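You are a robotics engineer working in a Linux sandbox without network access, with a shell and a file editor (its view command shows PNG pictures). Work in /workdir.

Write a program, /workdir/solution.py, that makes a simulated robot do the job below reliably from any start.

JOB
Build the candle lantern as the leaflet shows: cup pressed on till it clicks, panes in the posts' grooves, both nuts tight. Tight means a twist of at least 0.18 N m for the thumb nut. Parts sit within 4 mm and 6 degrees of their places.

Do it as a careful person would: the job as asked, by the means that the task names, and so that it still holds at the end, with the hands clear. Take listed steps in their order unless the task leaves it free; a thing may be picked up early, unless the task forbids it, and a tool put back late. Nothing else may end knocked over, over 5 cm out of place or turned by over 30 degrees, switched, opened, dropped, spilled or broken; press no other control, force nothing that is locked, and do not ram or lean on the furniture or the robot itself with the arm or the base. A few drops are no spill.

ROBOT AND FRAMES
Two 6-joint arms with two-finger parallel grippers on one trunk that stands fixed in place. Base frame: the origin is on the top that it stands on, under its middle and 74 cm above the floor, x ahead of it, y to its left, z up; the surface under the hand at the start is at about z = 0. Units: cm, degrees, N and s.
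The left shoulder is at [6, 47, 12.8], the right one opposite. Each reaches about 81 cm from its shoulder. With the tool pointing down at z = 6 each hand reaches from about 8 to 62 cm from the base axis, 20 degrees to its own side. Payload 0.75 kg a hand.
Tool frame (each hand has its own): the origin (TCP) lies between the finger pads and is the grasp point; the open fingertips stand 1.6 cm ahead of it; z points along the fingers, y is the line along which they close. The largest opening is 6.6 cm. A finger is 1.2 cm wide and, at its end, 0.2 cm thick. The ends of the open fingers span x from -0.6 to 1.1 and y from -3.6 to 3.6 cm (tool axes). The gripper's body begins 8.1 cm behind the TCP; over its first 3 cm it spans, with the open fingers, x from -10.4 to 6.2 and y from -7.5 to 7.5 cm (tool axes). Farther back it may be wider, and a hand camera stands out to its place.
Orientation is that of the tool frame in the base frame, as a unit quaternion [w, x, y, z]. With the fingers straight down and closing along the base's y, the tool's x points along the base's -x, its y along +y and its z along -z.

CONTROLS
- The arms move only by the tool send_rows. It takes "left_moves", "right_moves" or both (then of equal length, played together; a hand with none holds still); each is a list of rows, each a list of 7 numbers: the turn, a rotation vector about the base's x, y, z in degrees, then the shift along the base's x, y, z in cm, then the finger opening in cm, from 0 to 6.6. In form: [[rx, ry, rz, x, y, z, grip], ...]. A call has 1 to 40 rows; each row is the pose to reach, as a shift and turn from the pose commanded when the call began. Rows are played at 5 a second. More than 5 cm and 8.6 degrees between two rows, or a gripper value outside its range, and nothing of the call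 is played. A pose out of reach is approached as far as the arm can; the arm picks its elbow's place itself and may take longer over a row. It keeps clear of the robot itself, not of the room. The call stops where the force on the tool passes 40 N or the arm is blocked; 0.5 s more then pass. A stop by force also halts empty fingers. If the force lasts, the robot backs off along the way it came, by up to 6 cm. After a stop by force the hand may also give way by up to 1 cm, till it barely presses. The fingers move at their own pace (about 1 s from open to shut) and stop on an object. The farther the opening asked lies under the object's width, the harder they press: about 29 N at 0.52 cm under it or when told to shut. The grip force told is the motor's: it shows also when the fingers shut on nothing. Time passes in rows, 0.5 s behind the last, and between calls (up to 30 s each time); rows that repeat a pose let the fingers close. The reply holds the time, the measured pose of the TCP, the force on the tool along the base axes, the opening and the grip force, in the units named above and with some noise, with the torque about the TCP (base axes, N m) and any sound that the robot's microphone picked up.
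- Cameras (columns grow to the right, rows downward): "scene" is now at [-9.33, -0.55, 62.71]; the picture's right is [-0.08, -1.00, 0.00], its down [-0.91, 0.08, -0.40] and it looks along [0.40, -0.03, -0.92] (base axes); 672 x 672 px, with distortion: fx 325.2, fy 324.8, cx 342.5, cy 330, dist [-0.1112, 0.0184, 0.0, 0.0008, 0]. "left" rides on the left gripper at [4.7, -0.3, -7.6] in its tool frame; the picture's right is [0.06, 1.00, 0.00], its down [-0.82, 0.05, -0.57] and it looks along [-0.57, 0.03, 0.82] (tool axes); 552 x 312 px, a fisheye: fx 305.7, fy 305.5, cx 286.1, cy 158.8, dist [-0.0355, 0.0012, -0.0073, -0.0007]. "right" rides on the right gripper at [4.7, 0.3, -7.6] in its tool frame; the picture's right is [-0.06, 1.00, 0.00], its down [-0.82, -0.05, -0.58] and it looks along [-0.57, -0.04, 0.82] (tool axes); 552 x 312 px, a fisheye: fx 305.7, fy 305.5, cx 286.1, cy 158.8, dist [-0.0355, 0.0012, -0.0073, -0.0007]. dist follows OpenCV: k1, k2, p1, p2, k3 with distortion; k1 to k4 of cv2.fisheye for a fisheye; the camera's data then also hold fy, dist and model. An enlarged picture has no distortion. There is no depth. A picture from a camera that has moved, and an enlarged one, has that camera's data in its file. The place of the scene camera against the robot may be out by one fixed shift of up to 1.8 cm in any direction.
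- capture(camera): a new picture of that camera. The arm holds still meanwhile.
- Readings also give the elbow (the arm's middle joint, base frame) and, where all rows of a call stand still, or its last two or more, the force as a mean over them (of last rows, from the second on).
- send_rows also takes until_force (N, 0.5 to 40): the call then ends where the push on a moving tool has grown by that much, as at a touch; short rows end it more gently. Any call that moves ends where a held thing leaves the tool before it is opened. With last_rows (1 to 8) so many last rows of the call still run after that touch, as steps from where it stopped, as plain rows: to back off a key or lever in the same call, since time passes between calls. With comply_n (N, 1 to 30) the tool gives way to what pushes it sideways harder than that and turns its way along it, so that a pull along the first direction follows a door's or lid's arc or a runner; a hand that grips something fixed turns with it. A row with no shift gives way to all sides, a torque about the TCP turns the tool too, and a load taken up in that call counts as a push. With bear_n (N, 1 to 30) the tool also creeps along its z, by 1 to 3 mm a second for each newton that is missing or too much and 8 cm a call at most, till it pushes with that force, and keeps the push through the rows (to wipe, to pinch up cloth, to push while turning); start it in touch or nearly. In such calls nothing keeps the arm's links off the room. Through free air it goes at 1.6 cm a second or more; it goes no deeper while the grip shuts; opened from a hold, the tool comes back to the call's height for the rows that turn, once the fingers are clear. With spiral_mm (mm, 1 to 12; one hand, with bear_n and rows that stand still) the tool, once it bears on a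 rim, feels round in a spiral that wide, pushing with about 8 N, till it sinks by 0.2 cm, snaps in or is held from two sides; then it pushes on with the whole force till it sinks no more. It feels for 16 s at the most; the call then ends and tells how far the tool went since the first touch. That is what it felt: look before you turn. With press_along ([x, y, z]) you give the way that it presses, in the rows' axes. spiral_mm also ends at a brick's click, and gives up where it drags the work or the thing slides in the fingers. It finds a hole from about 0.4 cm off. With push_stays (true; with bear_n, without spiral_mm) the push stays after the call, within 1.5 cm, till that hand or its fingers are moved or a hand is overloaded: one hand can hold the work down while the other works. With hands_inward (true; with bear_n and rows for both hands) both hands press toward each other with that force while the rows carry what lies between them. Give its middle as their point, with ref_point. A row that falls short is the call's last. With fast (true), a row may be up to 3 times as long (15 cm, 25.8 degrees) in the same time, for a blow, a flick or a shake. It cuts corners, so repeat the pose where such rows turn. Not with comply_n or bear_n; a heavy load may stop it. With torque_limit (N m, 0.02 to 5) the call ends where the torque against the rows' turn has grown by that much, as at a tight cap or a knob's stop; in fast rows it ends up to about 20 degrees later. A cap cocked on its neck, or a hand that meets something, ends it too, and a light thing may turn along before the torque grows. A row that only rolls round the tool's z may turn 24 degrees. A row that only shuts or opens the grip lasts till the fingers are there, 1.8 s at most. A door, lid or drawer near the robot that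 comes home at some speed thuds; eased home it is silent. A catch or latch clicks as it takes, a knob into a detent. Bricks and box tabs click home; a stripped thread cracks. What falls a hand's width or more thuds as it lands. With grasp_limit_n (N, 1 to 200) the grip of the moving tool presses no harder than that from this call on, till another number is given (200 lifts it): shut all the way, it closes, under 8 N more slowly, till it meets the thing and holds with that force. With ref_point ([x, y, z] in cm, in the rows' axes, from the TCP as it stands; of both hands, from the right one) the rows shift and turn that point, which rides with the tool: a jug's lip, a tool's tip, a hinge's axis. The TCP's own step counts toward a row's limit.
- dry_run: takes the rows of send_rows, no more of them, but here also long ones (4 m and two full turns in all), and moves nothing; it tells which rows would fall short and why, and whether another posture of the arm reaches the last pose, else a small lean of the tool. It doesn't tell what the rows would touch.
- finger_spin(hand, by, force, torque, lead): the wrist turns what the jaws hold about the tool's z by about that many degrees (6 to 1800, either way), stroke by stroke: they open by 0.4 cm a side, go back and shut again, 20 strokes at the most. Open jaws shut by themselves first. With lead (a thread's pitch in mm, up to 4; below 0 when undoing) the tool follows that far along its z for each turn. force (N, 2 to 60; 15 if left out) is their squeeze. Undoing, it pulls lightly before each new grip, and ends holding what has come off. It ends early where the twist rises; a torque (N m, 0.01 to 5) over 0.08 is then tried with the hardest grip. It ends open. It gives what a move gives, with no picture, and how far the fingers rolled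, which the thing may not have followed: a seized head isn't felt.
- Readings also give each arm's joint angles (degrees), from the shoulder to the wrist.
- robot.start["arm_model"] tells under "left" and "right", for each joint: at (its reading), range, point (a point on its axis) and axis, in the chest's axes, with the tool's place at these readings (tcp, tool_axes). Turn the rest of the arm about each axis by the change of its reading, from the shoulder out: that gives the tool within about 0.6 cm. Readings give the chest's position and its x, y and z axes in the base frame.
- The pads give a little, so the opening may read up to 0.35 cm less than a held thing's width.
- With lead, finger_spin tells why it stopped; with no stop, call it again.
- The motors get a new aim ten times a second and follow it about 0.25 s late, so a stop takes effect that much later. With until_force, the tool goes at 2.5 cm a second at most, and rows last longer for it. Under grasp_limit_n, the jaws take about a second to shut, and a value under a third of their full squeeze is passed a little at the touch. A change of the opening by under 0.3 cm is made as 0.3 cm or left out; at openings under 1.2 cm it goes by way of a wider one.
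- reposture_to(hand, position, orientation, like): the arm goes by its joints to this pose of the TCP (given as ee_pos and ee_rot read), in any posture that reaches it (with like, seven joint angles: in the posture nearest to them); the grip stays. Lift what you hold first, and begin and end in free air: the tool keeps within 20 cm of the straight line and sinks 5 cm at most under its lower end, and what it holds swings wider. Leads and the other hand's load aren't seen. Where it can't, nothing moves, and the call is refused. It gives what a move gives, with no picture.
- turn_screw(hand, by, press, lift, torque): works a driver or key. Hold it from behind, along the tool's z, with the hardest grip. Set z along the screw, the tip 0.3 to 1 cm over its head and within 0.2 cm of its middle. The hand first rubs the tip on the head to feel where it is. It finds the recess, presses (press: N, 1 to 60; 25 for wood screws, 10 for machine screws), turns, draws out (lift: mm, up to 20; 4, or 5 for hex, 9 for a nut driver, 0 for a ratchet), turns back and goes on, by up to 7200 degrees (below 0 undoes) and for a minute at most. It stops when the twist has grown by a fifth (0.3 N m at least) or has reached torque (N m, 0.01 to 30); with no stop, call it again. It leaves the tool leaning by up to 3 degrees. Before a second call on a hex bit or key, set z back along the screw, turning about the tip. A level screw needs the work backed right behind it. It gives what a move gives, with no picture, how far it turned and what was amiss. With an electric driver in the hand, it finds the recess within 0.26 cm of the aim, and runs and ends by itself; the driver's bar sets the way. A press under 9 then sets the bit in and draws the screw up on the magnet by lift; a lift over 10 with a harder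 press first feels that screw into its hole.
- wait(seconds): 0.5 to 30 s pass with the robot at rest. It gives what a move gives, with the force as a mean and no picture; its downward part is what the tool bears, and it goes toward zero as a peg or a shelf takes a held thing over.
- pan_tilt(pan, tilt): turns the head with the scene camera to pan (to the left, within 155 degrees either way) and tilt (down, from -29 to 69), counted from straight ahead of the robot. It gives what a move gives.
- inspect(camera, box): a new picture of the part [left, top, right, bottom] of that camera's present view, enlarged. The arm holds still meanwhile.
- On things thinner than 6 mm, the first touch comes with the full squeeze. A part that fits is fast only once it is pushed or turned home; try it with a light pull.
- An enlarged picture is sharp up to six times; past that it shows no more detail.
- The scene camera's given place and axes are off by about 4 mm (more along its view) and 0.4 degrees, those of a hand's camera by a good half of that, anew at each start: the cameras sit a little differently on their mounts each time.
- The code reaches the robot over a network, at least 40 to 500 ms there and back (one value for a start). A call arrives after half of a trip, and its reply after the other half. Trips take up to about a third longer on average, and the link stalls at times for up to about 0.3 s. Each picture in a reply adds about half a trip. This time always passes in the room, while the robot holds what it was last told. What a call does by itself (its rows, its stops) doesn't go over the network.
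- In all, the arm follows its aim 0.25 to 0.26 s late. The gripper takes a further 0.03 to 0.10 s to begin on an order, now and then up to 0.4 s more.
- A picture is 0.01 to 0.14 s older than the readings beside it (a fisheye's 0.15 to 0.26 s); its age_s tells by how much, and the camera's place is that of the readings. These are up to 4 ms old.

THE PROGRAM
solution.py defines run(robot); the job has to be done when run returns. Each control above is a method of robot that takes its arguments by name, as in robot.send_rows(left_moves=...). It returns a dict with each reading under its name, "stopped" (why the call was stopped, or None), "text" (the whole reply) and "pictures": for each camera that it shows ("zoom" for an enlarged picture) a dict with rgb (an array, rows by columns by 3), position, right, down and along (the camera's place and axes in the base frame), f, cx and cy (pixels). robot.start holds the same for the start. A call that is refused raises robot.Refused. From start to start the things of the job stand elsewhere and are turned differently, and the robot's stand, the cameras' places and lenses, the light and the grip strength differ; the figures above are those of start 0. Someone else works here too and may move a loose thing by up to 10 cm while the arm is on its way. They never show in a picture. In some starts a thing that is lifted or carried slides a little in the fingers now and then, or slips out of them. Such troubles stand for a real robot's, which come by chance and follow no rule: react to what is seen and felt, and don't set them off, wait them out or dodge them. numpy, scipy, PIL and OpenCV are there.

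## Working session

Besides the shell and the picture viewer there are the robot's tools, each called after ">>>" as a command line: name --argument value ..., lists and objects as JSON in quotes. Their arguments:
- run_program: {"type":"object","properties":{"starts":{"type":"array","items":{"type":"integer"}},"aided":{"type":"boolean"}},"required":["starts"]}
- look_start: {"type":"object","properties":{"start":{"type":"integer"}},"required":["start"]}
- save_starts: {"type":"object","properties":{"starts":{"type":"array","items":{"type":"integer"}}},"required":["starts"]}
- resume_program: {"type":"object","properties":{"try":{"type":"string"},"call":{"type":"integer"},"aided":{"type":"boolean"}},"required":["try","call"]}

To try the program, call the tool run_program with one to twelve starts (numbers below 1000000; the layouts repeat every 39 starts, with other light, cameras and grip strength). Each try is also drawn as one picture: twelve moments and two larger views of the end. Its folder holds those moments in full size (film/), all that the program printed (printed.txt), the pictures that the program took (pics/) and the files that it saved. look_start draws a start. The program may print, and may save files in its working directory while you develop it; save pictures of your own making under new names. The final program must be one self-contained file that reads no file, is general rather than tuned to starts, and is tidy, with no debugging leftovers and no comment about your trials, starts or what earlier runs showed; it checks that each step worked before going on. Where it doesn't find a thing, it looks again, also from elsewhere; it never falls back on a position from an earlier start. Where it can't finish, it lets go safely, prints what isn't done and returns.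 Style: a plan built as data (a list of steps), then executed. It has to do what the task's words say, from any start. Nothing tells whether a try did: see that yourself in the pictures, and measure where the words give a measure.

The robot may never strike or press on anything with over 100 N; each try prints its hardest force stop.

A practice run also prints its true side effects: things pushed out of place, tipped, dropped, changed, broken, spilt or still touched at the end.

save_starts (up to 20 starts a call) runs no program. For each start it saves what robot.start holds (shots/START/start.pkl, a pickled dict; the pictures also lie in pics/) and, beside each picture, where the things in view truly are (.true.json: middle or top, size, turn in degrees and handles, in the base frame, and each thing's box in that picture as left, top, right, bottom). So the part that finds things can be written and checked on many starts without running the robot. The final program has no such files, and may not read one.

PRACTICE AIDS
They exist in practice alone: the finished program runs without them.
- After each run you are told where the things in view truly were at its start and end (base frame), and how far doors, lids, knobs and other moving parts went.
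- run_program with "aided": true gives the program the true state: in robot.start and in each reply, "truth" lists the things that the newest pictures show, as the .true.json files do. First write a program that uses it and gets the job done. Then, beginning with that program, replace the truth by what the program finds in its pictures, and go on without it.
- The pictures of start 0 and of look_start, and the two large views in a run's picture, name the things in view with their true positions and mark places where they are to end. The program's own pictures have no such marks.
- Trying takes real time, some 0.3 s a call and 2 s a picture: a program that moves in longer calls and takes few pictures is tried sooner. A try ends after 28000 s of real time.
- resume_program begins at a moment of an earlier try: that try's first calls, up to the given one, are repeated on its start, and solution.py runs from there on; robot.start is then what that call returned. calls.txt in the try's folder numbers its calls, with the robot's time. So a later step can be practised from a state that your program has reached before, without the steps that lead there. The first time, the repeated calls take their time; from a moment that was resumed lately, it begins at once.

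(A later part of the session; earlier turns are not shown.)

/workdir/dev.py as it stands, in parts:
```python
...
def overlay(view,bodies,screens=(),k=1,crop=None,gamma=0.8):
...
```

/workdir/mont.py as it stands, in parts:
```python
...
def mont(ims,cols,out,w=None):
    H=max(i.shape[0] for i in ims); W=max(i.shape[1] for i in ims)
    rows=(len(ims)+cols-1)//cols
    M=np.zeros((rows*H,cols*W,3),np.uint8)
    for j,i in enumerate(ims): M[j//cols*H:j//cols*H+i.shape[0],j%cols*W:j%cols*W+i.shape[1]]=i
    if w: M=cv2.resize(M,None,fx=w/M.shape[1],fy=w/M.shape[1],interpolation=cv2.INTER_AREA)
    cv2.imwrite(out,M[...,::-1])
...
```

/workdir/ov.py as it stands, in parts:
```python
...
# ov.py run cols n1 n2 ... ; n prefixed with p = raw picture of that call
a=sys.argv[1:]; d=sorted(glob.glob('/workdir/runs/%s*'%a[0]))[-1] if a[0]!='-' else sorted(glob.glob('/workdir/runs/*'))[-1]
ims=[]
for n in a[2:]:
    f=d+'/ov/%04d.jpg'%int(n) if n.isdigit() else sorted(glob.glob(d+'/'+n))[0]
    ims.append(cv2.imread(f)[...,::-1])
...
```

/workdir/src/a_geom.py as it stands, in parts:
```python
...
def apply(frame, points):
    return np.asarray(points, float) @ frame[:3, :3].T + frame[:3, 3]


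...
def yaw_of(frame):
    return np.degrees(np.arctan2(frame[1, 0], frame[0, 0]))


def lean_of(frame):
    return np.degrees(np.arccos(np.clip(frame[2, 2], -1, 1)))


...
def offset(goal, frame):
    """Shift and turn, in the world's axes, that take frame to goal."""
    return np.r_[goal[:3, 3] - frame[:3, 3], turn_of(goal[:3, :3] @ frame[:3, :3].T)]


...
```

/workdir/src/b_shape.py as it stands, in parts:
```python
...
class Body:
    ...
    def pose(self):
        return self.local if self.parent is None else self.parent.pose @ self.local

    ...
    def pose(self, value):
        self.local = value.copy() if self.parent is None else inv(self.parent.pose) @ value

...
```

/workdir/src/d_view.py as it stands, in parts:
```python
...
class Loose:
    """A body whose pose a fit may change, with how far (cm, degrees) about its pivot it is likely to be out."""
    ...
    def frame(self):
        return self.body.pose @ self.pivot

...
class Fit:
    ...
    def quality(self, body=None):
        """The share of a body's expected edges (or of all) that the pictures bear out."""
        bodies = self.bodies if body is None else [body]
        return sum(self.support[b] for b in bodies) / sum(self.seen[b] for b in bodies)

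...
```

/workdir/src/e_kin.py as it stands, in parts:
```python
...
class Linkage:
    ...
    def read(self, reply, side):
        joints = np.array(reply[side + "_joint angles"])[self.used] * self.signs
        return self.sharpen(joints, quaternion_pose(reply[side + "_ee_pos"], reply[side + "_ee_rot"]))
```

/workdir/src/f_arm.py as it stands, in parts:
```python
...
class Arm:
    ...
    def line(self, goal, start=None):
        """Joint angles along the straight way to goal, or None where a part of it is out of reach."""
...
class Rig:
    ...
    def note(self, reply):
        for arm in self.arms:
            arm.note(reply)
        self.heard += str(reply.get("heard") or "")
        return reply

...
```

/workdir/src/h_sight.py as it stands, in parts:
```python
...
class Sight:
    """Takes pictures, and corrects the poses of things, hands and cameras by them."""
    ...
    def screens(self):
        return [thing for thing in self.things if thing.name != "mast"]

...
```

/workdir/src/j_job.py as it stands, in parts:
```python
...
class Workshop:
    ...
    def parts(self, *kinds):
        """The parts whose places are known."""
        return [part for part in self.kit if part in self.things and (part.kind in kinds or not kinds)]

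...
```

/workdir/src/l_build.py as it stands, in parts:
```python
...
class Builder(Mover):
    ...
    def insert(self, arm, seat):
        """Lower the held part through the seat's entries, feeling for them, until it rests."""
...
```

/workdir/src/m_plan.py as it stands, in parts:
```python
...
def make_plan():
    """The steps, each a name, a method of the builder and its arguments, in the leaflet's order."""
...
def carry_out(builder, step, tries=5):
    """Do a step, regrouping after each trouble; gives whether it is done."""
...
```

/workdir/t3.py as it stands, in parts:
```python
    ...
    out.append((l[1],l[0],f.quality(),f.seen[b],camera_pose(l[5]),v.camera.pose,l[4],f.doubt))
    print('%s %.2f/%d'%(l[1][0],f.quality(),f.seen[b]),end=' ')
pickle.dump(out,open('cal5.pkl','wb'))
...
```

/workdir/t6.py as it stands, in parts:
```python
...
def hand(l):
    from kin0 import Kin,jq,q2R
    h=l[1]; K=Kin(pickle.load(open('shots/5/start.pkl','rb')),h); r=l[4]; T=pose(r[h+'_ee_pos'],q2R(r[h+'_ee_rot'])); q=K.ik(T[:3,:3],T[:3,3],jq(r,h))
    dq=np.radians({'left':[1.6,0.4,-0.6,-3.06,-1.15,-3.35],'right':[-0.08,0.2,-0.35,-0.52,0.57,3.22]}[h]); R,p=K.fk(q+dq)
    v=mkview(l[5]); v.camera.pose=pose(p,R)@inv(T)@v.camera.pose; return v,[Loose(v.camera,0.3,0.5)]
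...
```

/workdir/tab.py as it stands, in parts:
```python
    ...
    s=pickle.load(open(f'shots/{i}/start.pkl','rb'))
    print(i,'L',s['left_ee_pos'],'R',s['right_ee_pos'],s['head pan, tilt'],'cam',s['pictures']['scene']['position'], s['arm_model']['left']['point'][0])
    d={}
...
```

```bash
cd /workdir && cat src/l_build.py src/m_plan.py; cat dry.py
```

```text
# ---------------------------------------------------------------- building

class Seat:
    """A part's place on the base, and the heights over it at which the part has to find its way in."""

    def __init__(self, name, kind, frame, entries, guides=(), thread=0.0):
        self.name, self.kind, self.frame, self.entries = name, kind, frame, entries
        self.thread = thread  # how far over the seat a thread may stop the part
        self.guides = guides  # other seats, each with a point of its part that leads into this one
        self.part, self.turn = None, np.eye(4)
        self.rise = entries[0] + 1.0

    def stretch(self, arm, sites):
        """How far an arm has to stretch over the seat, with the base at a site or at each of many."""
        height = self.kind.depth + max(self.rise, self.kind.overlap + 0.8)
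        points = np.c_[apply(self.frame, self.kind.points) + height * Z, np.ones(len(self.kind.points))]
        return arm.linkage.stretch(np.swapaxes(sites @ points.T, -1, -2)[..., :3]).min(-1)


PROBES = 0.09 * np.array([(0, 0, 0), (0, 0, 0), (0, 1, 0), (0, -1, 0), (1, 0, 0), (-1, 0, 0), (1, 1, 0), (-1, -1, 0)])
TIGHT = 0.3  # the twist, as read in N m, that a nut is brought to
AJAR = 3.4   # the opening in which the fingers go back round a nut


def movable(thing):
    return isinstance(thing, Part) and thing.kind in SMALL and thing.parent is None


class Builder(Mover):

    def __init__(self, robot):
        super().__init__(robot)
        self.seated, self.under_way = [], None

    def spare(self, kind):
        """The known parts of a kind that are not built in yet."""
        return [part for part in self.parts(kind) if part not in self.seated]

    def lift_for(self, part):
        if part.parent is self.base:
            return max(2.5, {GLASS: 18.0, CORNER_POST: 5.0}.get(part.kind, 0) - part.place[2])
        return super().lift_for(part)

    # ------------------------------------------------------------ a site for the base

    def arms_for(self, seat, site=None):
        """The arms that reach a seat at a site and, for a part that cannot stand on the table, also its rack."""
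        racked = [part for part in self.spare(seat.kind) if part.parent in self.parts(POST_RACK, PANE_RACK)]
        return [arm for arm in self.arms if (site is None or seat.stretch(arm, site) < Linkage.STRETCH)
                and all(arm.linkage.stretch(part.place + 12 * Z) < 60 for part in racked)]

    def site_costs(self, sites, seats):
        """For each site: how hard the arms must stretch, and how many parts would have to change hands."""
        costs = np.zeros(len(sites))
        for seat in seats:
            parts, options = self.spare(seat.kind), [np.full(len(sites), np.inf)]
            for arm in self.arms_for(seat):
                stretch = seat.stretch(arm, sites)
                strain = np.where((stretch > 35) & (stretch < 58.7), 0.4 * (stretch - 57.5).clip(0), np.inf)
                handed = parts and all(arm.linkage.stretch(part.place + 6 * Z) > 58 for part in parts)
                options.append(strain + bool(handed) * (3.0 if seat.kind is TOP_FRAME else 1.2))
            costs += np.min(options, 0)
        return costs

    def reaches(self, site, seats):
        """Whether the hands have room at all these seats with the base at a site."""
        start, self.base.pose = self.base.pose, site
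        loose = [part for part in self.parts() if part.kind in SMALL and part.parent is None]
        try:
            for seat in seats:
                tools = [site @ seat.frame @ flat(0, 0, turn) @ grip for grip in seat.kind.grips(0)
                         for turn in ([0] if len(seat.kind.holds) > 4 else np.arange(0, 360, seat.kind.period))]
                spaces = [self.space(arm, loose + self.arm_bodies(), opening=seat.kind.opening)
                          for arm in self.arms_for(seat, site)]
                if not any(self.grip_cost(space, seat.kind, tool, seat.rise) < np.inf for space in spaces for tool in tools):
                    return False
            return True
        finally:
            self.base.pose = start

    def sites(self, seats):
        """Sites from which the seats can be filled, those that make the least work first."""
        others = [thing for thing in self.things if thing not in self.arm_bodies() and not thing.rides_on(self.base)]
        grid = np.mgrid[16:42:1.5, -24:24:1.0, 15:180:15].reshape(3, -1).T
        costs = self.site_costs(np.array([flat(*site) for site in grid]), seats)
        costs += (length(grid[:, :2] - self.base.place[:2]) / 100 + (19 - grid[:, 0]).clip(0) / 10
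                  + np.abs(wrap(grid[:, 2] - yaw_of(self.base.pose), 180)) / 400)
        for k, thing in product(np.flatnonzero(costs < np.inf), others):
            room = gap(BASE.shape, flat(*grid[k]), thing.shape, thing.pose) if costs[k] < np.inf else FAR
            costs[k] += (FAR - room) / 20 if room > (1.4 if movable(thing) else 2.5) else 1.0 if movable(thing) else np.inf
        taken = []
        for k in np.argsort(costs)[:np.sum(costs < np.inf)]:
            if all(length((grid[k] - other) * [1, 1, 0.1]) > 2.5 for other in taken):
                taken.append(grid[k])
                yield flat(*grid[k])

    def best_carry(self, site):
        """The carry to a site that needs the least cleared away: its cost, itself and what is in its way."""
        best, paths = (np.inf, None, None), {}
        hemmed = [part for part in self.parts() if movable(part)
                  and length(part.place - site[:3, 3]) < 26 and not any(
                      self.takes(arm, part, part.pose, site) for arm in self.arms)
                  and any(self.takes(arm, part, part.pose, flat(99, 0)) for arm in self.arms)]
        for carry in Carry.options(self, site):
            path = carry.lift, carry.turn, carry.turning
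            if path not in paths:
                paths[path] = list(dict.fromkeys(carry.in_the_way() + hemmed))
            cost = len(paths[path]) + carry.lift / 5
            if cost < best[0] and all(map(movable, paths[path])) and carry.in_reach(paths[path]):
                best = cost, carry, paths[path]
        return best

    def place_base(self, seats):
        """Bring the base to where the hands can fill these seats from straight above."""
        carries = []
        for count, site in enumerate(self.sites(seats)):
            cost, carry, blocking = self.best_carry(site) if self.reaches(site, seats) else (np.inf, None, None)
            if carry:
                carries.append((cost + self.site_costs(site[None], seats)[0] + count / 20, count, carry, blocking))
            if len(carries) == 4 or count == 40:
                break
        if not carries:
            raise Trouble("the base cannot be brought within reach")
        cost, _, carry, blocking = min(carries)
        log('CARRY', round(cost, 1), carry.site[:2, 3], yaw_of(carry.site).round(), round(carry.turn), carry.lift, list(carry.tilts.values()), [b.name for b in blocking])
        for part in sorted(blocking, key=lambda part: -part.kind.height):
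            wanted = [arm for seat in seats if seat.kind is part.kind for arm in self.arms_for(seat, carry.site)]
            nearest = min(wanted or [self.glazier()], key=lambda arm: length(part.place - arm.linkage.shoulder))
            self.shift(part, nearest, carry.poses())
        self.park()
        self.carry_base(carry)

    def glazier(self):
        """The arm by the pane rack, which also does most of the steps after the panes."""
        return min(self.arms, key=lambda arm: length(self.parts(PANE_RACK)[0].place - arm.linkage.shoulder))

    # ------------------------------------------------------------ putting a part in

    def pose_of(self, seat):
        """A seat's pose in the room, shifted and turned along with the parts that lead into it."""
        frame = seat.frame
        if seat.guides:
            drawn = np.array([apply(guide.frame @ guide.turn, point) for guide, point in seat.guides])
            found = np.array([apply(guide.part.local, point) for guide, point in seat.guides])
            turn = np.degrees(np.cross(unit(drawn[1] - drawn[0]), unit(found[1] - found[0]))[2])
            frame = moved(frame, np.r_[(found - drawn).mean(0)[:2], 0, 0, 0, turn])
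        return self.base.pose @ frame @ seat.turn

    def look_at_work(self, arm, part, slack):
        """Fit a part, held or put in, and the lantern to pictures from the hand and from the head."""
        others = [other for other in self.family(self.base) if other is not part]
        deck = [other for other in others if other.kind is TOP_FRAME] or [self.base]
        views = [self.sight.view(arm), self.sight.view(None, outline_points([part, *deck]))]
        if part is arm.held and slack >= 1:
            self.sight.measure(None, views, [part], [self.in_hand(arm, 3.0)], least=0.4)
        loose = [self.in_hand(arm, slack) if part is arm.held else Loose(part, 0.15 * slack, 1.5 * slack),
                 on_table(self.base, 0.15 * slack, 0.5 * slack),
                 *[Loose(other, (0.03, 0.03, 0.02), (0.1, 0.1, 1.5 if other.kind is CORNER_POST else 0.2))
                   for other in others if other.kind in (CORNER_POST, TOP_FRAME)]]
        if not self.sight.measure(arm, views, [part, *others], loose, least=0.4):
            raise Trouble(f"the {part.name} or the lantern is not where it should be")

    def hardest(self, seats):
        """Of the seats that are still empty, the one that is hardest to reach."""
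        return max((seat for seat in seats if seat.part is None), key=lambda seat: min(
            [seat.stretch(arm, self.base.pose) for arm in self.arms_for(seat)] or [0]))

    def fetch(self, seats, stage):
        """Get a part for one of the seats into a hand that reaches that seat; gives the arm and the seat.

        Where no hand has a way, the base is stood elsewhere for the rest of the stage, or the part is brought nearer.
        """
        kind = seats[0].kind
        self.search(*LARGE, *[kind] * (not self.spare(kind)))
        for _ in range(4):
            seat, parts = self.hardest(seats), self.spare(kind)
            if not parts or self.missing(BASE):
                raise Trouble(f"no {kind.name if self.base in self.things else 'base'} is to be seen")
            way = cheapest(self.way(part, self.base.pose @ seat.frame, seat.rise) for part in parts)
            if way:
                log('WAY', seat.name, way.arm.side, round(way.cost, 1))
                seat.turn = inv(self.base.pose @ seat.frame) @ way.goal
                self.pick(way)
                return way.arm, seat
            rest = [seat for seat in stage if seat.part is None]
            if not self.reaches(self.base.pose, rest) and not any(part.kind is TOP_FRAME for part in self.seated):
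                self.place_base(rest)
            elif self.arms_for(seat, self.base.pose) and parts[0].parent is None:
                self.shift(*min(product(parts, self.arms_for(seat, self.base.pose)),
                                key=lambda pair: pair[1].linkage.stretch(pair[0].place)))
        raise Trouble(f"there is no way to bring the {kind.name} to its seat")

    def insert(self, arm, seat):
        """Lower the held part through the seat's entries, feeling for them, until it rests."""
        rig, part = self.rig, arm.held

        def tool(height, shift=np.zeros(3)):
            return self.pose_of(seat) @ pose(shift + height * Z) @ inv(part.local)

        self.hover(arm, [tool(seat.rise + more) for more in (0.8, 0)])
        self.look_at_work(arm, part, 1.0)
        rig.slide(arm, tool(seat.entries[0] + 0.7), 0.5)
        for entry in seat.entries:
            for probe in PROBES:
                rig.creep(arm, tool(entry + 0.5), part.local[:3, 3], 0.4)
                self.look_at_work(arm, part, 0.4)
                left = rig.creep(arm, tool(entry - 0.45, probe), part.local[:3, 3])
                log('entry', entry, left, offset(part.pose, self.pose_of(seat)))
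                if left < 0.15:
                    break
                rig.slide(arm, tool(entry + 0.7), 0.5)
            else:
                raise Trouble(f"the {part.name} does not go in")
        rig.creep(arm, tool(min(0.5 + seat.thread, entry - 0.4)), part.local[:3, 3], 0.8, 12)
        left = rig.creep(arm, tool(-0.6), part.local[:3, 3], 0.2)
        log('seated', left - 0.6, offset(part.pose, self.pose_of(seat)))

    def click_home(self, arm):
        """Press the held part down, harder and harder, till it clicks."""
        rig, tool, free = self.rig, arm.hand.pose, arm.play.bands
        rig.heard = ""
        for _ in range(30):
            if "snap" in rig.heard or "click" in rig.heard:
                arm.play.bands = free
                return
            if arm.force[2] > 32 or tool[2, 3] - arm.hand.place[2] > 1.6:
                break
            rig.nudge(arm, tool, (0, 0, 0), 0.3 * (tool[:3, 3] - arm.hand.place) * [1, 1, 0] - 0.2 * Z)
            log('press', arm.force, tool[:3, 3] - arm.hand.place)
        arm.play.bands = free
        raise Trouble(f"the {arm.held.name} does not click")

    def install(self, seats, stage):
        """Fill one of these seats; stage are all the seats that are filled with the base at one site."""
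        if not self.under_way or not self.under_way[0].held:
            self.under_way = self.fetch(seats, stage)
        arm, seat = self.under_way
        part = arm.held
        self.insert(arm, seat)
        if seat.kind is CUP:
            self.click_home(arm)
            part.pose = self.pose_of(seat)
        self.release(arm, self.base)
        self.look_at_work(arm, part, 1.0)
        miss = offset(part.pose, self.pose_of(seat))
        log('DONE', seat.name, miss)
        miss[2] -= np.clip(miss[2], 0, seat.thread)
        if length(miss[:3]) > 0.35 or length(miss[3:5] if part.kind.round else miss[3:]) > 5:
            raise Trouble(f"the {part.name} does not sit right")
        seat.part = part
        self.seated.append(part)

    # ------------------------------------------------------------ screwing

    def nut_grip(self, arm, seat):
        """The tool's pose on a nut in the middle of the widest roll that it has room for, and that roll."""
        place = apply(self.base.pose, (*seat.frame[:2, 3], seat.part.local[2, 3] + 2.0))
        space = self.space(arm, [seat.part, *self.arm_bodies()], opening=AJAR)
        bearing = bearing_of(arm, place)
        joints = arm.linkage.solve(pose(place, hand_down(bearing)))
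        if joints is not None:
            rolls = np.arange(-160, 161, 10)
            room = np.array([space.clearance(joints + roll * np.eye(6)[5]) for roll in rolls])
            for count in (9, 8, 7, 6, 5, 4):
                least = np.lib.stride_tricks.sliding_window_view(room, count).min(1)
                if least.max() > 0.2:
                    first = least.argmax()
                    return pose(place, hand_down(bearing - rolls[first:first + count].mean())), 10.0 * (count - 1)
        raise Trouble(f"the {arm.side} hand has no room to turn the {seat.name}")

    def gap_under(self, seat):
        deck = self.parts(TOP_FRAME)[0]
        return apply(inv(deck.pose), seat.part.place)[2] - FRAME - FOOT

    def screw(self, seat, gap=0.0):
        """Run a nut down, stroke by stroke, till it is gap over the strap; with no gap, till it is tight."""
        rig, nut = self.rig, seat.part
        arm = min(self.arms, key=lambda arm: arm.linkage.stretch(nut.place))
        arm.opening = AJAR
        tool, span = self.nut_grip(arm, seat)
        self.hover(arm, [NUT.clear_of(tool, 1.5)])
        self.look_at_work(arm, nut, 1.0)
        for _ in range(16):
            left = self.gap_under(seat) - gap
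            log('screw', seat.name, round(left, 2), span)
            if gap and left < 0.03:
                break
            tool = shifted(self.nut_grip(arm, seat)[0], 0 * Z)
            rig.slide(arm, tool)
            rig.settle(arm, tool)
            rig.roll(arm, [(-span / 4, AJAR)] * 2)
            advance = span / 360 * PITCH
            quick = min(6, round((left - (0 if gap else 0.12)) / advance))
            tight = False
            for _ in range(quick if quick > 0 else 3):
                tight = self.stroke(arm, span, quick > 0)
                if tight:
                    break
                nut.local = shifted(nut.local, -advance * Z)
            rig.roll(arm, [(span / 4, AJAR)] * 2 + [(0, AJAR)] * 2)
            self.look_at_work(arm, nut, 1.0)
            if tight:
                break
        else:
            raise Trouble(f"the {seat.name} does not come tight")
        rig.slide(arm, NUT.clear_of(arm.hand.pose, 1.5))

    def stroke(self, arm, span, quick):
        """Shut the fingers, roll, open and roll back; gives whether the nut came tight."""
        rig, rolled = self.rig, 0.0
        moves = [(0, 0.0)] * 2
        while rolled < span - 1:
            turn = span if quick else 4.0
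            rig.roll(arm, moves + [(turn / (4 if quick else 1), 0.0)] * (4 if quick else 1) + [(0, 0.0)])
            rolled, moves = rolled + turn, []
            log('   twist', rolled, arm.moment, 'w', arm.width, 'lag', (arm.aim - arm.joints)[5].round(2))
            if arm.moment[2] > TIGHT:
                break
        tight = arm.moment[2] > TIGHT
        rig.roll(arm, [(0, AJAR)] * (1 + tight) + [(-rolled / 4, AJAR)] * 4)
        return tight

    # ------------------------------------------------------------ trouble, and the end

    def back_off(self, arm):
        """Draw a hand out of the work: an empty one along its fingers, a full one upward."""
        if arm.held and arm.width < arm.held.kind.width * 0.5:
            self.forget(arm.held)
            arm.held.attach(None)
            arm.held = None
        if not arm.held and arm.opening < arm.width + 0.3 and arm.opening < WIDE:
            self.rig.grip([arm], min(arm.width + 1.0, WIDE))
        for _ in range(10):
            way = Z if arm.held else -arm.hand.pose[:3, 2]
            path = arm.line(shifted(arm.hand.pose, 2 * way))
            if path is None or self.space(arm).clearance(arm.joints) > 1.2:
                break
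            self.rig.drive({arm: path}, 0.8)

    def regroup(self):
        for arm in self.arms:
            self.back_off(arm)
        self.park(*[arm for arm in self.arms if not arm.held])
        if self.sight.table is not None:
            self.look_round()

    def finish(self, seats):
        """Take the hands away, and see that each part sits where it belongs."""
        self.park()
        view = self.sight.view(None, outline_points(self.family(self.base)))
        if not self.sight.measure(None, [view], self.family(self.base), [on_table(self.base, 0.3, 1)]):
            raise Trouble("the lantern does not look right")

    def give_up(self):
        for arm in self.arms:
            if arm.held:
                self.put_down(arm, next(self.free_spots(arm.held, arm)))
        self.park()


# ---------------------------------------------------------------- the plan

def make_plan():
    """The steps, each a name, a method of the builder and its arguments, in the leaflet's order."""
    top, deck = BOARD + POST, BOARD + POST + FRAME
    cup = Seat("cup", CUP, flat(0, 0, 0, BOARD), [0.7])
    candle = Seat("candle", CANDLE, flat(0, 0, 0, BOARD + 1.4), [2.0])
    posts = [Seat(f"post {k + 1}", CORNER_POST, flat(a * SOCKET, b * SOCKET, 180 + 90 * k, BOARD), [TENON])
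             for k, (a, b) in enumerate(CORNERS)]
    panes = [Seat(f"pane {k + 1}", GLASS, flat(0, 0, 90 * k) @ flat(0, SOCKET, 0, BOARD), [POST + TENON, POST],
                  [(posts[k], (0.7, 0, POST)), (posts[(k + 1) % 4], (0, 0.7, POST))]) for k in range(4)]
    frame = Seat("top frame", TOP_FRAME, flat(0, 0, 0, top), [ROD_TOP - top, TENON])
    hood = Seat("hood", HOOD, flat(0, 0, 0, deck - 0.8), [0.8], [(frame, 3 * X), (frame, -3 * X)])
    strap = Seat("strap", STRAP, flat(0, 0, 0, deck), [ROD_TOP - deck])
    nuts = [Seat(f"nut {k + 1}", NUT, flat(x, 0, 0, deck + FOOT), [ROD_TOP - deck - FOOT], thread=1.0)
            for k, x in enumerate((ROD, -ROD))]
    lower, upper = [cup, candle, *posts], [*panes, frame, hood, strap, *nuts]
    return [
        ("clear the view", Builder.wake),
        ("find the parts", Builder.survey),
        ("learn the arms' errors", Builder.calibrate),
        ("find the hidden parts", Builder.search),
        ("press the cup on", Builder.install, [cup], lower),
        ("put the candle in", Builder.install, [candle], lower),
        *[(f"put post {k + 1} in", Builder.install, posts, lower) for k in range(4)],
        *[(f"slide pane {k + 1} in", Builder.install, panes, upper) for k in range(4)],
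        ("put the top frame on", Builder.install, [frame], upper),
        ("put the hood in", Builder.install, [hood], upper),
        ("put the strap on", Builder.install, [strap], upper),
        *[(f"set nut {k + 1} on its rod", Builder.install, nuts, upper) for k in range(2)],
        # A nut tightened alone would lever the frame off the posts, so the first waits just above the strap.
        ("run nut 1 down", Builder.screw, nuts[0], 0.12),
        ("tighten nut 2", Builder.screw, nuts[1]),
        ("tighten nut 1", Builder.screw, nuts[0]),
        ("make sure of nut 2", Builder.screw, nuts[1]),
        ("check the lantern", Builder.finish, lower + upper),
    ]


def carry_out(builder, step, tries=5):
    """Do a step, regrouping after each trouble; gives whether it is done."""
    name, action, *arguments = step
    for attempt in range(tries):
        try:
            if attempt:
                builder.regroup()
            action(builder, *arguments)
            return True
        except (Trouble, builder.rig.robot.Refused) as trouble:
            print(f"{name}: {trouble}")
    return False


def run(robot):
    builder, plan = Builder(robot), make_plan()
    for number, step in enumerate(plan):
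        if not carry_out(builder, step):
            carry_out(builder, ("let go", Builder.give_up), 2)
            print("not done:", "; ".join(name for name, *_ in plan[number:]))
            return
    print("the lantern is built")
"""offline planner check: perfect robot, no pictures"""
from dev import *
import dev
from t21 import truths,Bot,NAMES
OUT=[]
def log(*a):
    if a[0] in('WAY','SHIFT','CARRY'): OUT.append(' '.join(str(x) for x in a))
dev.log=log
class Ref(Exception): pass
def drive(self,paths,stride=3.0,rest=2,**o):
    for arm,path in paths.items():
        arm.hand.shape=hand_shape(round(arm.width if arm.opening==0 else arm.opening,1))
        if arm.opening: arm.width=arm.opening
        arm.stand(path[-1]); arm.aim=arm.joints
def grip(self,arms,opening,**o):
    for arm in arms:
        arm.opening=opening
        arm.width=opening or (0.5 if len(arms)>1 else min(SH[0].parts(),key=lambda p:length(apply(p.pose,p.kind.holds[0][0] if p.kind.holds else (0,0,99))-arm.hand.place) if p.kind is not TOP_FRAME else abs(length(p.place-arm.hand.place)-5.2)+0.5).kind.width-0.1)
        arm.hand.shape=hand_shape(round(arm.width,1))
def creep(self,arm,goal,point=(0,0,0),step=0.3,push=7.0,way=-Z):
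    if step==0.2: goal=shifted(goal,0.6*Z)
    if step==0.25: goal=shifted(goal,1.0*Z)
    self.slide(arm,goal); return 0
Rig.drive=drive; Rig.grip=grip; Rig.creep=creep; Rig.roll=lambda s,a,m,**k:None
Sight.view=lambda *a:None; Sight.measure=lambda *a,**k:True; Sight.find_grooves=lambda *a:False
Builder.click_home=lambda *a:None; Builder.look_round=lambda s:None; Builder.look_for=lambda *a:None
def screw(self,seat,gap=0):
    arm = min(self.arms, key=lambda arm: arm.linkage.stretch(seat.part.place)); tool,span=self.nut_grip(arm,seat); self.hover(arm,[NUT.clear_of(tool,1.5)])
    if span<80: OUT.append('span %d'%span)
Builder.screw=screw
SH=[None]
LAY=json.load(open('layouts.json'))
def build(s,seed=0):
    st=pickle.load(open(f'shots/{s}/start.pkl','rb')); bot=Bot(st); bot.Refused=Ref; b=Builder(bot); SH[0]=b; r=np.random.default_rng(s+100*seed)
    b.sight.table=np.array([(-12,-62),(80,-62),(80,66),(-12,66)],np.float32)[:,None]
    b.things[-1].shape=mast_shape(np.array([-9,0,62.]))
    for a in b.arms:
        a.linkage.errors[:6]=r.normal(0,[.7,.7,.7,2,2,2.5])*(seed>0); a.stand(PARKED)
    T=LAY[str(s)]; P=lambda k:[t for t in T if NAMES[t['name']] is k]
    for k in (*LARGE,*SMALL[:-1]):
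        if k.stock: [p for p in b.kit if p.kind is k][0].pose=flat(*np.mean([t['centre'][:2] for t in P(k.stock[0][0])],0))
        else:
            for p,t in zip([p for p in b.kit if p.kind is k],P(k)): p.pose=flat(*t['centre'][:2],t['yaw'])
    for p,y in zip([p for p in b.kit if p.kind is CORNER_POST],(180,-90,0,-90)): p.local=p.local@flat(0,0,y)
    b.things+=b.kit
    far=max(t['centre'][0]+(t['size'][0]/2 if 0 else 0) for t in T if abs(t['centre'][1]-b.base.place[1])<22)
    b.things.append(Body('leaflet',leaflet_shape(),flat(max(55,b.base.place[0]+17,far+5),b.base.place[1])))
    return b
if __name__=='__main__':
  seed=int(sys.argv[1])
  for s in map(int,sys.argv[2:]):
    t0=time.time(); b=build(s,seed); OUT.clear(); ok='ok'
    for name,action,*args in make_plan()[2:]:
        try: action(b,*args) if name!="find the hidden parts" else None
        except Trouble as e: ok='FAIL %s: %s'%(name,e); break
    ways=[o.split() for o in OUT if o.startswith('WAY')]
    print(s,ok,'%.0fs'%(time.time()-t0),''.join(w[-2][0] for w in ways),'max',max([(float(w[-1]),w[1]) for w in ways] or [0]),'|',' | '.join(o for o in OUT if not o.startswith('WAY')).replace('  ',' ').replace('  ',' '),flush=True)
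```

```bash
cd /workdir && cat > harness.py <<'EOF'
"""dev only: logging, checkpoints, truth"""
from dev import *
import dev,os,traceback
LOG=open('log.txt','w') if not os.getcwd().rstrip('/').endswith('workdir') else sys.stdout
class Counted:
    def __init__(s,robot,n=0): s.__dict__.update(r=robot,n=n,truth=None,last=None,t=0,pic=None)
    def __getattr__(s,k):
        a=getattr(s.r,k)
        if k in('start','Refused'): return a
        def f(**kw):
            s.__dict__['n']+=1; r=a(**kw); s.__dict__['last']=r
            if r.get('truth'): s.__dict__['truth']=r['truth']
            if 't' in r: s.__dict__['t']=r['t']
            if r.get('stopped'): log('STOPPED',r['stopped'])
            extra=[l for l in r['text'].split('\n') if not l.startswith(('t:','left_','right_','chest','head pan','left joints allow','right joints allow','taken','truth'))] if k not in('capture','inspect') else []
            if extra: log('EXTRA',extra,[k for k in r if not k.startswith(('left_','right_','chest','head')) and k not in('t','text','pictures','stopped','truth')])
            return r
        return f
R=[None]
def log(*a):
    print('[%d %.0fs]'%((R[0].n,R[0].t) if R[0] else (0,0)),*a,file=LOG,flush=True)
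dev.log=log
def fmt(T): return '(%.2f %.2f %.2f y%.1f l%.1f)'%(*T[:3,3],yaw_of(T),lean_of(T))
_measure=Sight.measure
def measure(self,arm,views,bodies,loose,*a,**k):
    t=time.process_time(); h0=arm.hand.pose if arm else None; fits=[]
    _undo=Loose.undo; shots=[]
    def draw():
        if not shots: shots.append([overlay(v,bodies,self.screens()) for v in views])
    def undo(s): draw(); _undo(s)
    _q=Fit.quality
    def q(s,b=None): fits[:]=[s]; return _q(s,b)
    Loose.undo=undo; Fit.quality=q
    try: f=_measure(self,arm,views,bodies,loose,*a,**k)
    finally: Loose.undo=_undo; Fit.quality=_q
    draw(); os.makedirs('ov',exist_ok=True); mont(shots[0],len(views),'ov/%04d.jpg'%R[0].n)
    log('look',arm.side[0] if arm else '-','OK' if f else 'FAIL',' '.join('%s %.2f/%d'%(b.name[:6],fits[0].quality(b),fits[0].seen[b]) for b in bodies[:4]),'| hand',offset(arm.hand.pose,h0) if arm else '',
        *['| %s %s'%(l.body.name,offset(l.frame(),(l.first if l.body.parent is None else l.body.parent.pose@l.first)@l.pivot)) for l in loose[:2]],'%.1fs'%(time.process_time()-t))
    return f
Sight.measure=measure
def wrap_robot(robot,n=0): R[0]=Counted(robot,n); return R[0]
KINDS={k.name:k for k in list(globals().values()) if isinstance(k,Kind)}
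class Pk(pickle.Pickler):
    def persistent_id(s,o):
        if isinstance(o,Kind): return ('kind',o.name)
        if isinstance(o,Counted): return ('robot','')
        if isinstance(o,Shape):
            for k in KINDS.values():
                if k.shape is o: return ('shape',k.name)
        if isinstance(o,Seat): return ('seat',o.name)
def seats_of(plan):
    out={}
    for step in plan:
        for a in step[2:]:
            for s in a if isinstance(a,list) else [a]:
                if isinstance(s,Seat): out[s.name]=s
    return out
def save(b,plan,number,tag=''):
    with open('state_%d.pkl'%R[0].n,'wb') as f: Pk(f).dump((b,{n:(s.part,s.turn) for n,s in seats_of(plan).items()},plan[number][0],R[0].n))
    log('=====',plan[number][0],tag,'cpu %.0f'%time.process_time())
def load(robot,path):
    plan=make_plan(); seats=seats_of(plan); c=wrap_robot(robot) if robot else None
    class Up(pickle.Unpickler):
        def persistent_load(s,p): return {'kind':lambda:KINDS[p[1]],'shape':lambda:KINDS[p[1]].shape,'robot':lambda:c,'seat':lambda:seats[p[1]]}[p[0]]()
    b,st,name,n=Up(open('/workdir/runs/'+path,'rb')).load()
    for k,(part,turn) in st.items(): seats[k].part,seats[k].turn=part,turn
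    if robot:
        c.__dict__['n']=n
        for a in b.arms:
            if a.side+'_ee_pos' in robot.start: assert np.abs(a.linkage.read(robot.start,a.side)-a.joints).max()<1,'wrong call'
    if os.path.exists('/workdir/upgrade.py'): exec(open('/workdir/upgrade.py').read(),{**globals(),'b':b,'plan':plan})
    return b,plan,[s[0] for s in plan].index(name)
def show_truth(*names):
    for t in R[0].truth or []:
        if any(n in t['name'] for n in names): log('   truth',t['name'],t['centre'],t['yaw'],t['tilt'],t['foot_top_z'])
_nudge=Rig.nudge
VERBOSE=[0]
def nudge(self,arm,goal,point,shift):
    b=apply(arm.hand.pose,point); _nudge(self,arm,goal,point,shift); a=apply(arm.hand.pose,point)
    if VERBOSE[0]: log('   nudge',shift,'gone',a-b,'miss',apply(goal,point)-a,offset(goal,arm.hand.pose)[3:],'F',arm.force)
Rig.nudge=nudge
def _print(*a): log('PRINT',*a); print(*a)
dev.print=_print
def main(robot,path=None,until=None,strict=False):
    if path: b,plan,first=load(robot,path)
    else: b,plan,first=Builder(wrap_robot(robot)),make_plan(),0
    for number,step in list(enumerate(plan))[first:]:
        save(b,plan,number)
        if until and step[0].startswith(until): return b
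        if step[0]=='press the cup on':
            for p in b.parts(): log('   map',p.name,fmt(p.pose))
        try: ok=carry_out(b,step,*([1] if strict else []))
        except Exception: log(traceback.format_exc()); raise
        if not ok:
            if not strict: carry_out(b,("let go",Builder.give_up),2)
            print('not done:',step[0]); return b
    log('BUILT'); print('built in %.0f s'%R[0].t); return b
EOF
cat > solution.py <<'EOF'
import sys
sys.path.insert(0,'/workdir')
import harness
def run(robot):
    harness.main(robot)
EOF
cat mont.py; python -c "import harness"; free -m; nproc; grep -rh "heard" runs/*/printed.txt runs/*/log.txt 2>/dev/null | head -5; python - <<'EOF'
import pickle
s=pickle.load(open('/workdir/shots/0/start.pkl','rb')); print(s.keys())
EOF
```

```text
import sys,pickle,cv2,numpy as np
def mont(ims,cols,out,w=None):
    H=max(i.shape[0] for i in ims); W=max(i.shape[1] for i in ims)
    rows=(len(ims)+cols-1)//cols
    M=np.zeros((rows*H,cols*W,3),np.uint8)
    for j,i in enumerate(ims): M[j//cols*H:j//cols*H+i.shape[0],j%cols*W:j%cols*W+i.shape[1]]=i
    if w: M=cv2.resize(M,None,fx=w/M.shape[1],fy=w/M.shape[1],interpolation=cv2.INTER_AREA)
    cv2.imwrite(out,M[...,::-1])
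if __name__=='__main__':
    L=[l for l in pickle.load(open(sys.argv[1]+'/log.pkl','rb')) if l[5] is not None]
    if len(sys.argv)==2:
        for i,l in enumerate(L): print(i,l[0],l[1],l[5]['rgb'].shape,l[5]['f'],end=' | ')
    else:
        mont([L[i][5]['rgb'] for i in map(int,sys.argv[3:])],int(sys.argv[2]),'pics/m.png')
               total        used        free      shared  buff/cache   available
Mem:            3984         373        3556          13         276        3611
Swap:              0           0           0
2
[177 259s] EXTRA ['heard: snap']
dict_keys(['stopped', 'text', 't', 'left_ee_pos', 'left_ee_rot', 'left_ft_force', 'left_moment', 'left_grip_width', 'left_grip_force', 'left_joint angles', 'left_elbow', 'right_ee_pos', 'right_ee_rot', 'right_ft_force', 'right_moment', 'right_grip_width', 'right_grip_force', 'right_joint angles', 'right_elbow', 'chest position', 'chest axes', 'head pan, tilt', 'pictures', 'arm_model'])
```

```bash
cd /workdir && python - <<'EOF'
import re
p='src/f_arm.py'; s=open(p).read()
s=s.replace('''        self.heard += str(reply.get("heard") or "")
''','''        self.heard += "".join(line for line in reply["text"].splitlines() if line.startswith("heard"))
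''')
open(p,'w').write(s)
p='harness.py'; s=open(p).read()
s=s.replace("""            if r.get('truth'): s.__dict__['truth']=r['truth']
""","""            if r.get('truth'):
                s.__dict__['truth']=r['truth']
                if k in('capture','inspect'): print(json.dumps([s.n,[(t['name'],t['centre'],t['yaw'],t['tilt'],t['foot_top_z']) for t in r['truth']]]),file=open('truth.txt','a'))
""")
open(p,'w').write(s)
EOF
python -c "import harness"
```

```text
(no output)
```

>>> run_program --starts '[39,42,44,46]' --aided true

```text
start 39: the program ran to its end; ended at 230 s after 86 calls; force stops 0; side effects: none; picture: runs/033_start39/film.png
truly, at the start (base frame, cm): lantern base middle [28.5, 0.4, 9.5], turned 5.0 degrees; beeswax candle middle [12.0, 5.4, 3.5], turned -111.0 degrees; corner post middle [37.5, 35.4, 8.5], turned -90.0 degrees; glass pane middle [35.5, -19.4, 7.0], turned 0.0 degrees; corner post middle [37.5, 29.8, 8.5], turned 0.0 degrees; glass pane middle [35.5, -24.4, 7.0], turned 0.0 degrees; corner post middle [37.5, 24.2, 8.5], turned -90.0 degrees; glass pane middle [35.5, -29.6, 7.0], turned 0.0 degrees; corner post middle [37.5, 18.6, 8.5], turned 180.0 degrees; glass pane middle [35.5, -34.4, 7.0], turned 0.0 degrees; top frame middle [9.3, 26.1, 0.8], turned 14.0 degrees; copper hood middle [6.6, -32.0, 2.8], turned 91.0 degrees; strap handle middle [24.4, -37.7, 3.8], turned -87.0 degrees; candle cup middle [26.2, 16.6, 1.7], turned 82.0 degrees; thumb nut middle [11.8, -4.2, 0.8], turned -74.0 degrees; thumb nut middle [22.3, -20.9, 0.8], turned -57.0 degrees
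truly, at the end (base frame, cm): lantern base middle [28.5, 0.4, 9.5], turned 5.0 degrees; beeswax candle middle [12.0, 5.4, 3.5], turned -111.0 degrees; corner post middle [37.5, 35.4, 8.5], turned -90.0 degrees; glass pane middle [35.5, -19.4, 7.0], turned 0.0 degrees; corner post middle [37.5, 29.8, 8.5], turned 0.0 degrees; glass pane middle [35.5, -24.4, 7.0], turned 0.0 degrees; corner post middle [37.5, 24.2, 8.5], turned -90.0 degrees; glass pane middle [35.5, -29.6, 7.0], turned 0.0 degrees; corner post middle [37.5, 18.6, 8.5], turned 180.0 degrees; glass pane middle [35.5, -34.4, 7.0], turned 0.0 degrees; top frame middle [9.3, 26.1, 0.8], turned 14.0 degrees; copper hood middle [6.6, -32.0, 2.8], turned 91.0 degrees; strap handle middle [24.4, -37.7, 3.8], turned -87.0 degrees; candle cup middle [26.2, 16.6, 1.7], turned 82.0 degrees; thumb nut middle [11.8, -4.2, 0.8], turned -74.0 degrees; thumb nut middle [22.3, -20.9, 0.8], turned -57.0 degrees
learn the arms' errors: the left camera does not see the parts where the head saw them
learn the arms' errors: the left camera does not see the parts where the head saw them
learn the arms' errors: the left camera does not see the parts where the head saw them
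learn the arms' errors: the left camera does not see the parts where the head saw them
learn the arms' errors: the left camera does not see the parts where the head saw them
not done: learn the arms' errors

start 42: the program ran to its end; ended at 227 s after 86 calls; force stops 0; side effects: none; picture: runs/033_start42/film.png
truly, at the start (base frame, cm): lantern base middle [37.8, 9.9, 9.5], turned -89.0 degrees; beeswax candle middle [20.2, 4.3, 3.5], turned 67.0 degrees; corner post middle [47.5, 45.4, 8.5], turned -90.0 degrees; glass pane middle [45.5, -9.4, 7.0], turned 0.0 degrees; corner post middle [47.5, 39.8, 8.5], turned 0.0 degrees; glass pane middle [45.5, -14.4, 7.0], turned 0.0 degrees; corner post middle [47.5, 34.2, 8.5], turned -90.0 degrees; glass pane middle [45.5, -19.6, 7.0], turned 0.0 degrees; corner post middle [47.5, 28.6, 8.5], turned 180.0 degrees; glass pane middle [45.5, -24.4, 7.0], turned 0.0 degrees; top frame middle [29.2, 44.3, 0.8], turned -84.0 degrees; copper hood middle [18.1, -25.0, 2.8], turned -103.0 degrees; strap handle middle [31.9, -18.5, 3.8], turned 100.0 degrees; candle cup middle [55.4, 11.0, 1.7], turned -175.0 degrees; thumb nut middle [37.8, 23.3, 0.8], turned -63.0 degrees; thumb nut middle [24.2, -11.8, 0.8], turned -30.0 degrees
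truly, at the end (base frame, cm): lantern base middle [37.8, 9.9, 9.5], turned -89.0 degrees; beeswax candle middle [20.2, 4.3, 3.5], turned 67.0 degrees; corner post middle [47.5, 45.4, 8.5], turned -90.0 degrees; glass pane middle [45.5, -9.4, 7.0], turned 0.0 degrees; corner post middle [47.5, 39.8, 8.5], turned 0.0 degrees; glass pane middle [45.5, -14.4, 7.0], turned 0.0 degrees; corner post middle [47.5, 34.2, 8.5], turned -90.0 degrees; glass pane middle [45.5, -19.6, 7.0], turned 0.0 degrees; corner post middle [47.5, 28.6, 8.5], turned 180.0 degrees; glass pane middle [45.5, -24.4, 7.0], turned 0.0 degrees; top frame middle [29.2, 44.3, 0.8], turned -84.0 degrees; copper hood middle [18.1, -25.0, 2.8], turned -103.0 degrees; strap handle middle [31.9, -18.5, 3.8], turned 100.0 degrees; candle cup middle [55.4, 11.0, 1.7], turned -175.0 degrees; thumb nut middle [37.8, 23.3, 0.8], turned -63.0 degrees; thumb nut middle [24.2, -11.8, 0.8], turned -30.0 degrees
learn the arms' errors: the left camera does not see the parts where the head saw them
learn the arms' errors: the left camera does not see the parts where the head saw them
learn the arms' errors: the left camera does not see the parts where the head saw them
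learn the arms' errors: the left camera does not see the parts where the head saw them
learn the arms' errors: the left camera does not see the parts where the head saw them
not done: learn the arms' errors

start 44: the program ran to its end; ended at 194 s after 86 calls; force stops 0; side effects: none; picture: runs/033_start44/film.png
truly, at the start (base frame, cm): lantern base middle [31.1, -0.7, 9.5], turned -163.0 degrees; beeswax candle middle [14.0, -1.1, 3.5], turned 154.0 degrees; corner post middle [42.5, 30.4, 8.5], turned -90.0 degrees; glass pane middle [40.5, -24.4, 7.0], turned 0.0 degrees; corner post middle [42.5, 24.8, 8.5], turned 0.0 degrees; glass pane middle [40.5, -29.4, 7.0], turned 0.0 degrees; corner post middle [42.5, 19.2, 8.5], turned -90.0 degrees; glass pane middle [40.5, -34.6, 7.0], turned 0.0 degrees; corner post middle [42.5, 13.6, 8.5], turned 180.0 degrees; glass pane middle [40.5, -39.4, 7.0], turned 0.0 degrees; top frame middle [13.7, 26.9, 0.8], turned -157.0 degrees; copper hood middle [24.9, -26.6, 2.8], turned 123.0 degrees; strap handle middle [29.8, -45.3, 3.8], turned -92.0 degrees; candle cup middle [12.7, -19.2, 1.7], turned 74.0 degrees; thumb nut middle [24.4, -13.4, 0.8], turned 17.0 degrees; thumb nut middle [43.1, -49.9, 0.8], turned 27.0 degrees
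truly, at the end (base frame, cm): lantern base middle [31.1, -0.7, 9.5], turned -163.0 degrees; beeswax candle middle [14.0, -1.1, 3.5], turned 154.0 degrees; corner post middle [42.5, 30.4, 8.5], turned -90.0 degrees; glass pane middle [40.5, -24.4, 7.0], turned 0.0 degrees; corner post middle [42.5, 24.8, 8.5], turned 0.0 degrees; glass pane middle [40.5, -29.4, 7.0], turned 0.0 degrees; corner post middle [42.5, 19.2, 8.5], turned -90.0 degrees; glass pane middle [40.5, -34.6, 7.0], turned 0.0 degrees; corner post middle [42.5, 13.6, 8.5], turned 180.0 degrees; glass pane middle [40.5, -39.4, 7.0], turned 0.0 degrees; top frame middle [13.7, 26.9, 0.8], turned -157.0 degrees; copper hood middle [24.9, -26.6, 2.8], turned 123.0 degrees; strap handle middle [29.8, -45.3, 3.8], turned -92.0 degrees; candle cup middle [12.7, -19.2, 1.7], turned 74.0 degrees; thumb nut middle [24.4, -13.4, 0.8], turned 17.0 degrees; thumb nut middle [43.1, -49.9, 0.8], turned 27.0 degrees
learn the arms' errors: the left camera does not see the parts where the head saw them
learn the arms' errors: the left camera does not see the parts where the head saw them
learn the arms' errors: the left camera does not see the parts where the head saw them
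learn the arms' errors: the left camera does not see the parts where the head saw them
learn the arms' errors: the left camera does not see the parts where the head saw them
not done: learn the arms' errors

start 46: the program ran to its end; ended at 194 s after 86 calls; force stops 0; side effects: none; picture: runs/033_start46/film.png
truly, at the start (base frame, cm): lantern base middle [39.5, 10.0, 9.5], turned -90.0 degrees; beeswax candle middle [28.2, 3.4, 3.5], turned 130.0 degrees; corner post middle [47.5, 45.4, 8.5], turned -90.0 degrees; glass pane middle [45.5, -9.4, 7.0], turned 0.0 degrees; corner post middle [47.5, 39.8, 8.5], turned 0.0 degrees; glass pane middle [45.5, -14.4, 7.0], turned 0.0 degrees; corner post middle [47.5, 34.2, 8.5], turned -90.0 degrees; glass pane middle [45.5, -19.6, 7.0], turned 0.0 degrees; corner post middle [47.5, 28.6, 8.5], turned 180.0 degrees; glass pane middle [45.5, -24.4, 7.0], turned 0.0 degrees; top frame middle [31.4, 37.2, 0.8], turned 106.0 degrees; copper hood middle [31.4, -6.8, 2.8], turned 27.0 degrees; strap handle middle [24.5, -17.7, 3.8], turned -18.0 degrees; candle cup middle [24.5, 20.3, 1.7], turned -65.0 degrees; thumb nut middle [55.3, 5.6, 0.8], turned -42.0 degrees; thumb nut middle [41.9, -37.6, 0.8], turned 64.0 degrees
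truly, at the end (base frame, cm): lantern base middle [39.5, 10.0, 9.5], turned -90.0 degrees; beeswax candle middle [28.2, 3.4, 3.5], turned 130.0 degrees; corner post middle [47.5, 45.4, 8.5], turned -90.0 degrees; glass pane middle [45.5, -9.4, 7.0], turned 0.0 degrees; corner post middle [47.5, 39.8, 8.5], turned 0.0 degrees; glass pane middle [45.5, -14.4, 7.0], turned 0.0 degrees; corner post middle [47.5, 34.2, 8.5], turned -90.0 degrees; glass pane middle [45.5, -19.6, 7.0], turned 0.0 degrees; corner post middle [47.5, 28.6, 8.5], turned 180.0 degrees; glass pane middle [45.5, -24.4, 7.0], turned 0.0 degrees; top frame middle [31.4, 37.2, 0.8], turned 106.0 degrees; copper hood middle [31.4, -6.8, 2.8], turned 27.0 degrees; strap handle middle [24.5, -17.7, 3.8], turned -18.0 degrees; candle cup middle [24.5, 20.3, 1.7], turned -65.0 degrees; thumb nut middle [55.3, 5.6, 0.8], turned -42.0 degrees; thumb nut middle [41.9, -37.6, 0.8], turned 64.0 degrees
learn the arms' errors: the left camera does not see the parts where the head saw them
learn the arms' errors: the left camera does not see the parts where the head saw them
learn the arms' errors: the left camera does not see the parts where the head saw them
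learn the arms' errors: the left camera does not see the parts where the head saw them
learn the arms' errors: the left camera does not see the parts where the head saw them
not done: learn the arms' errors
```

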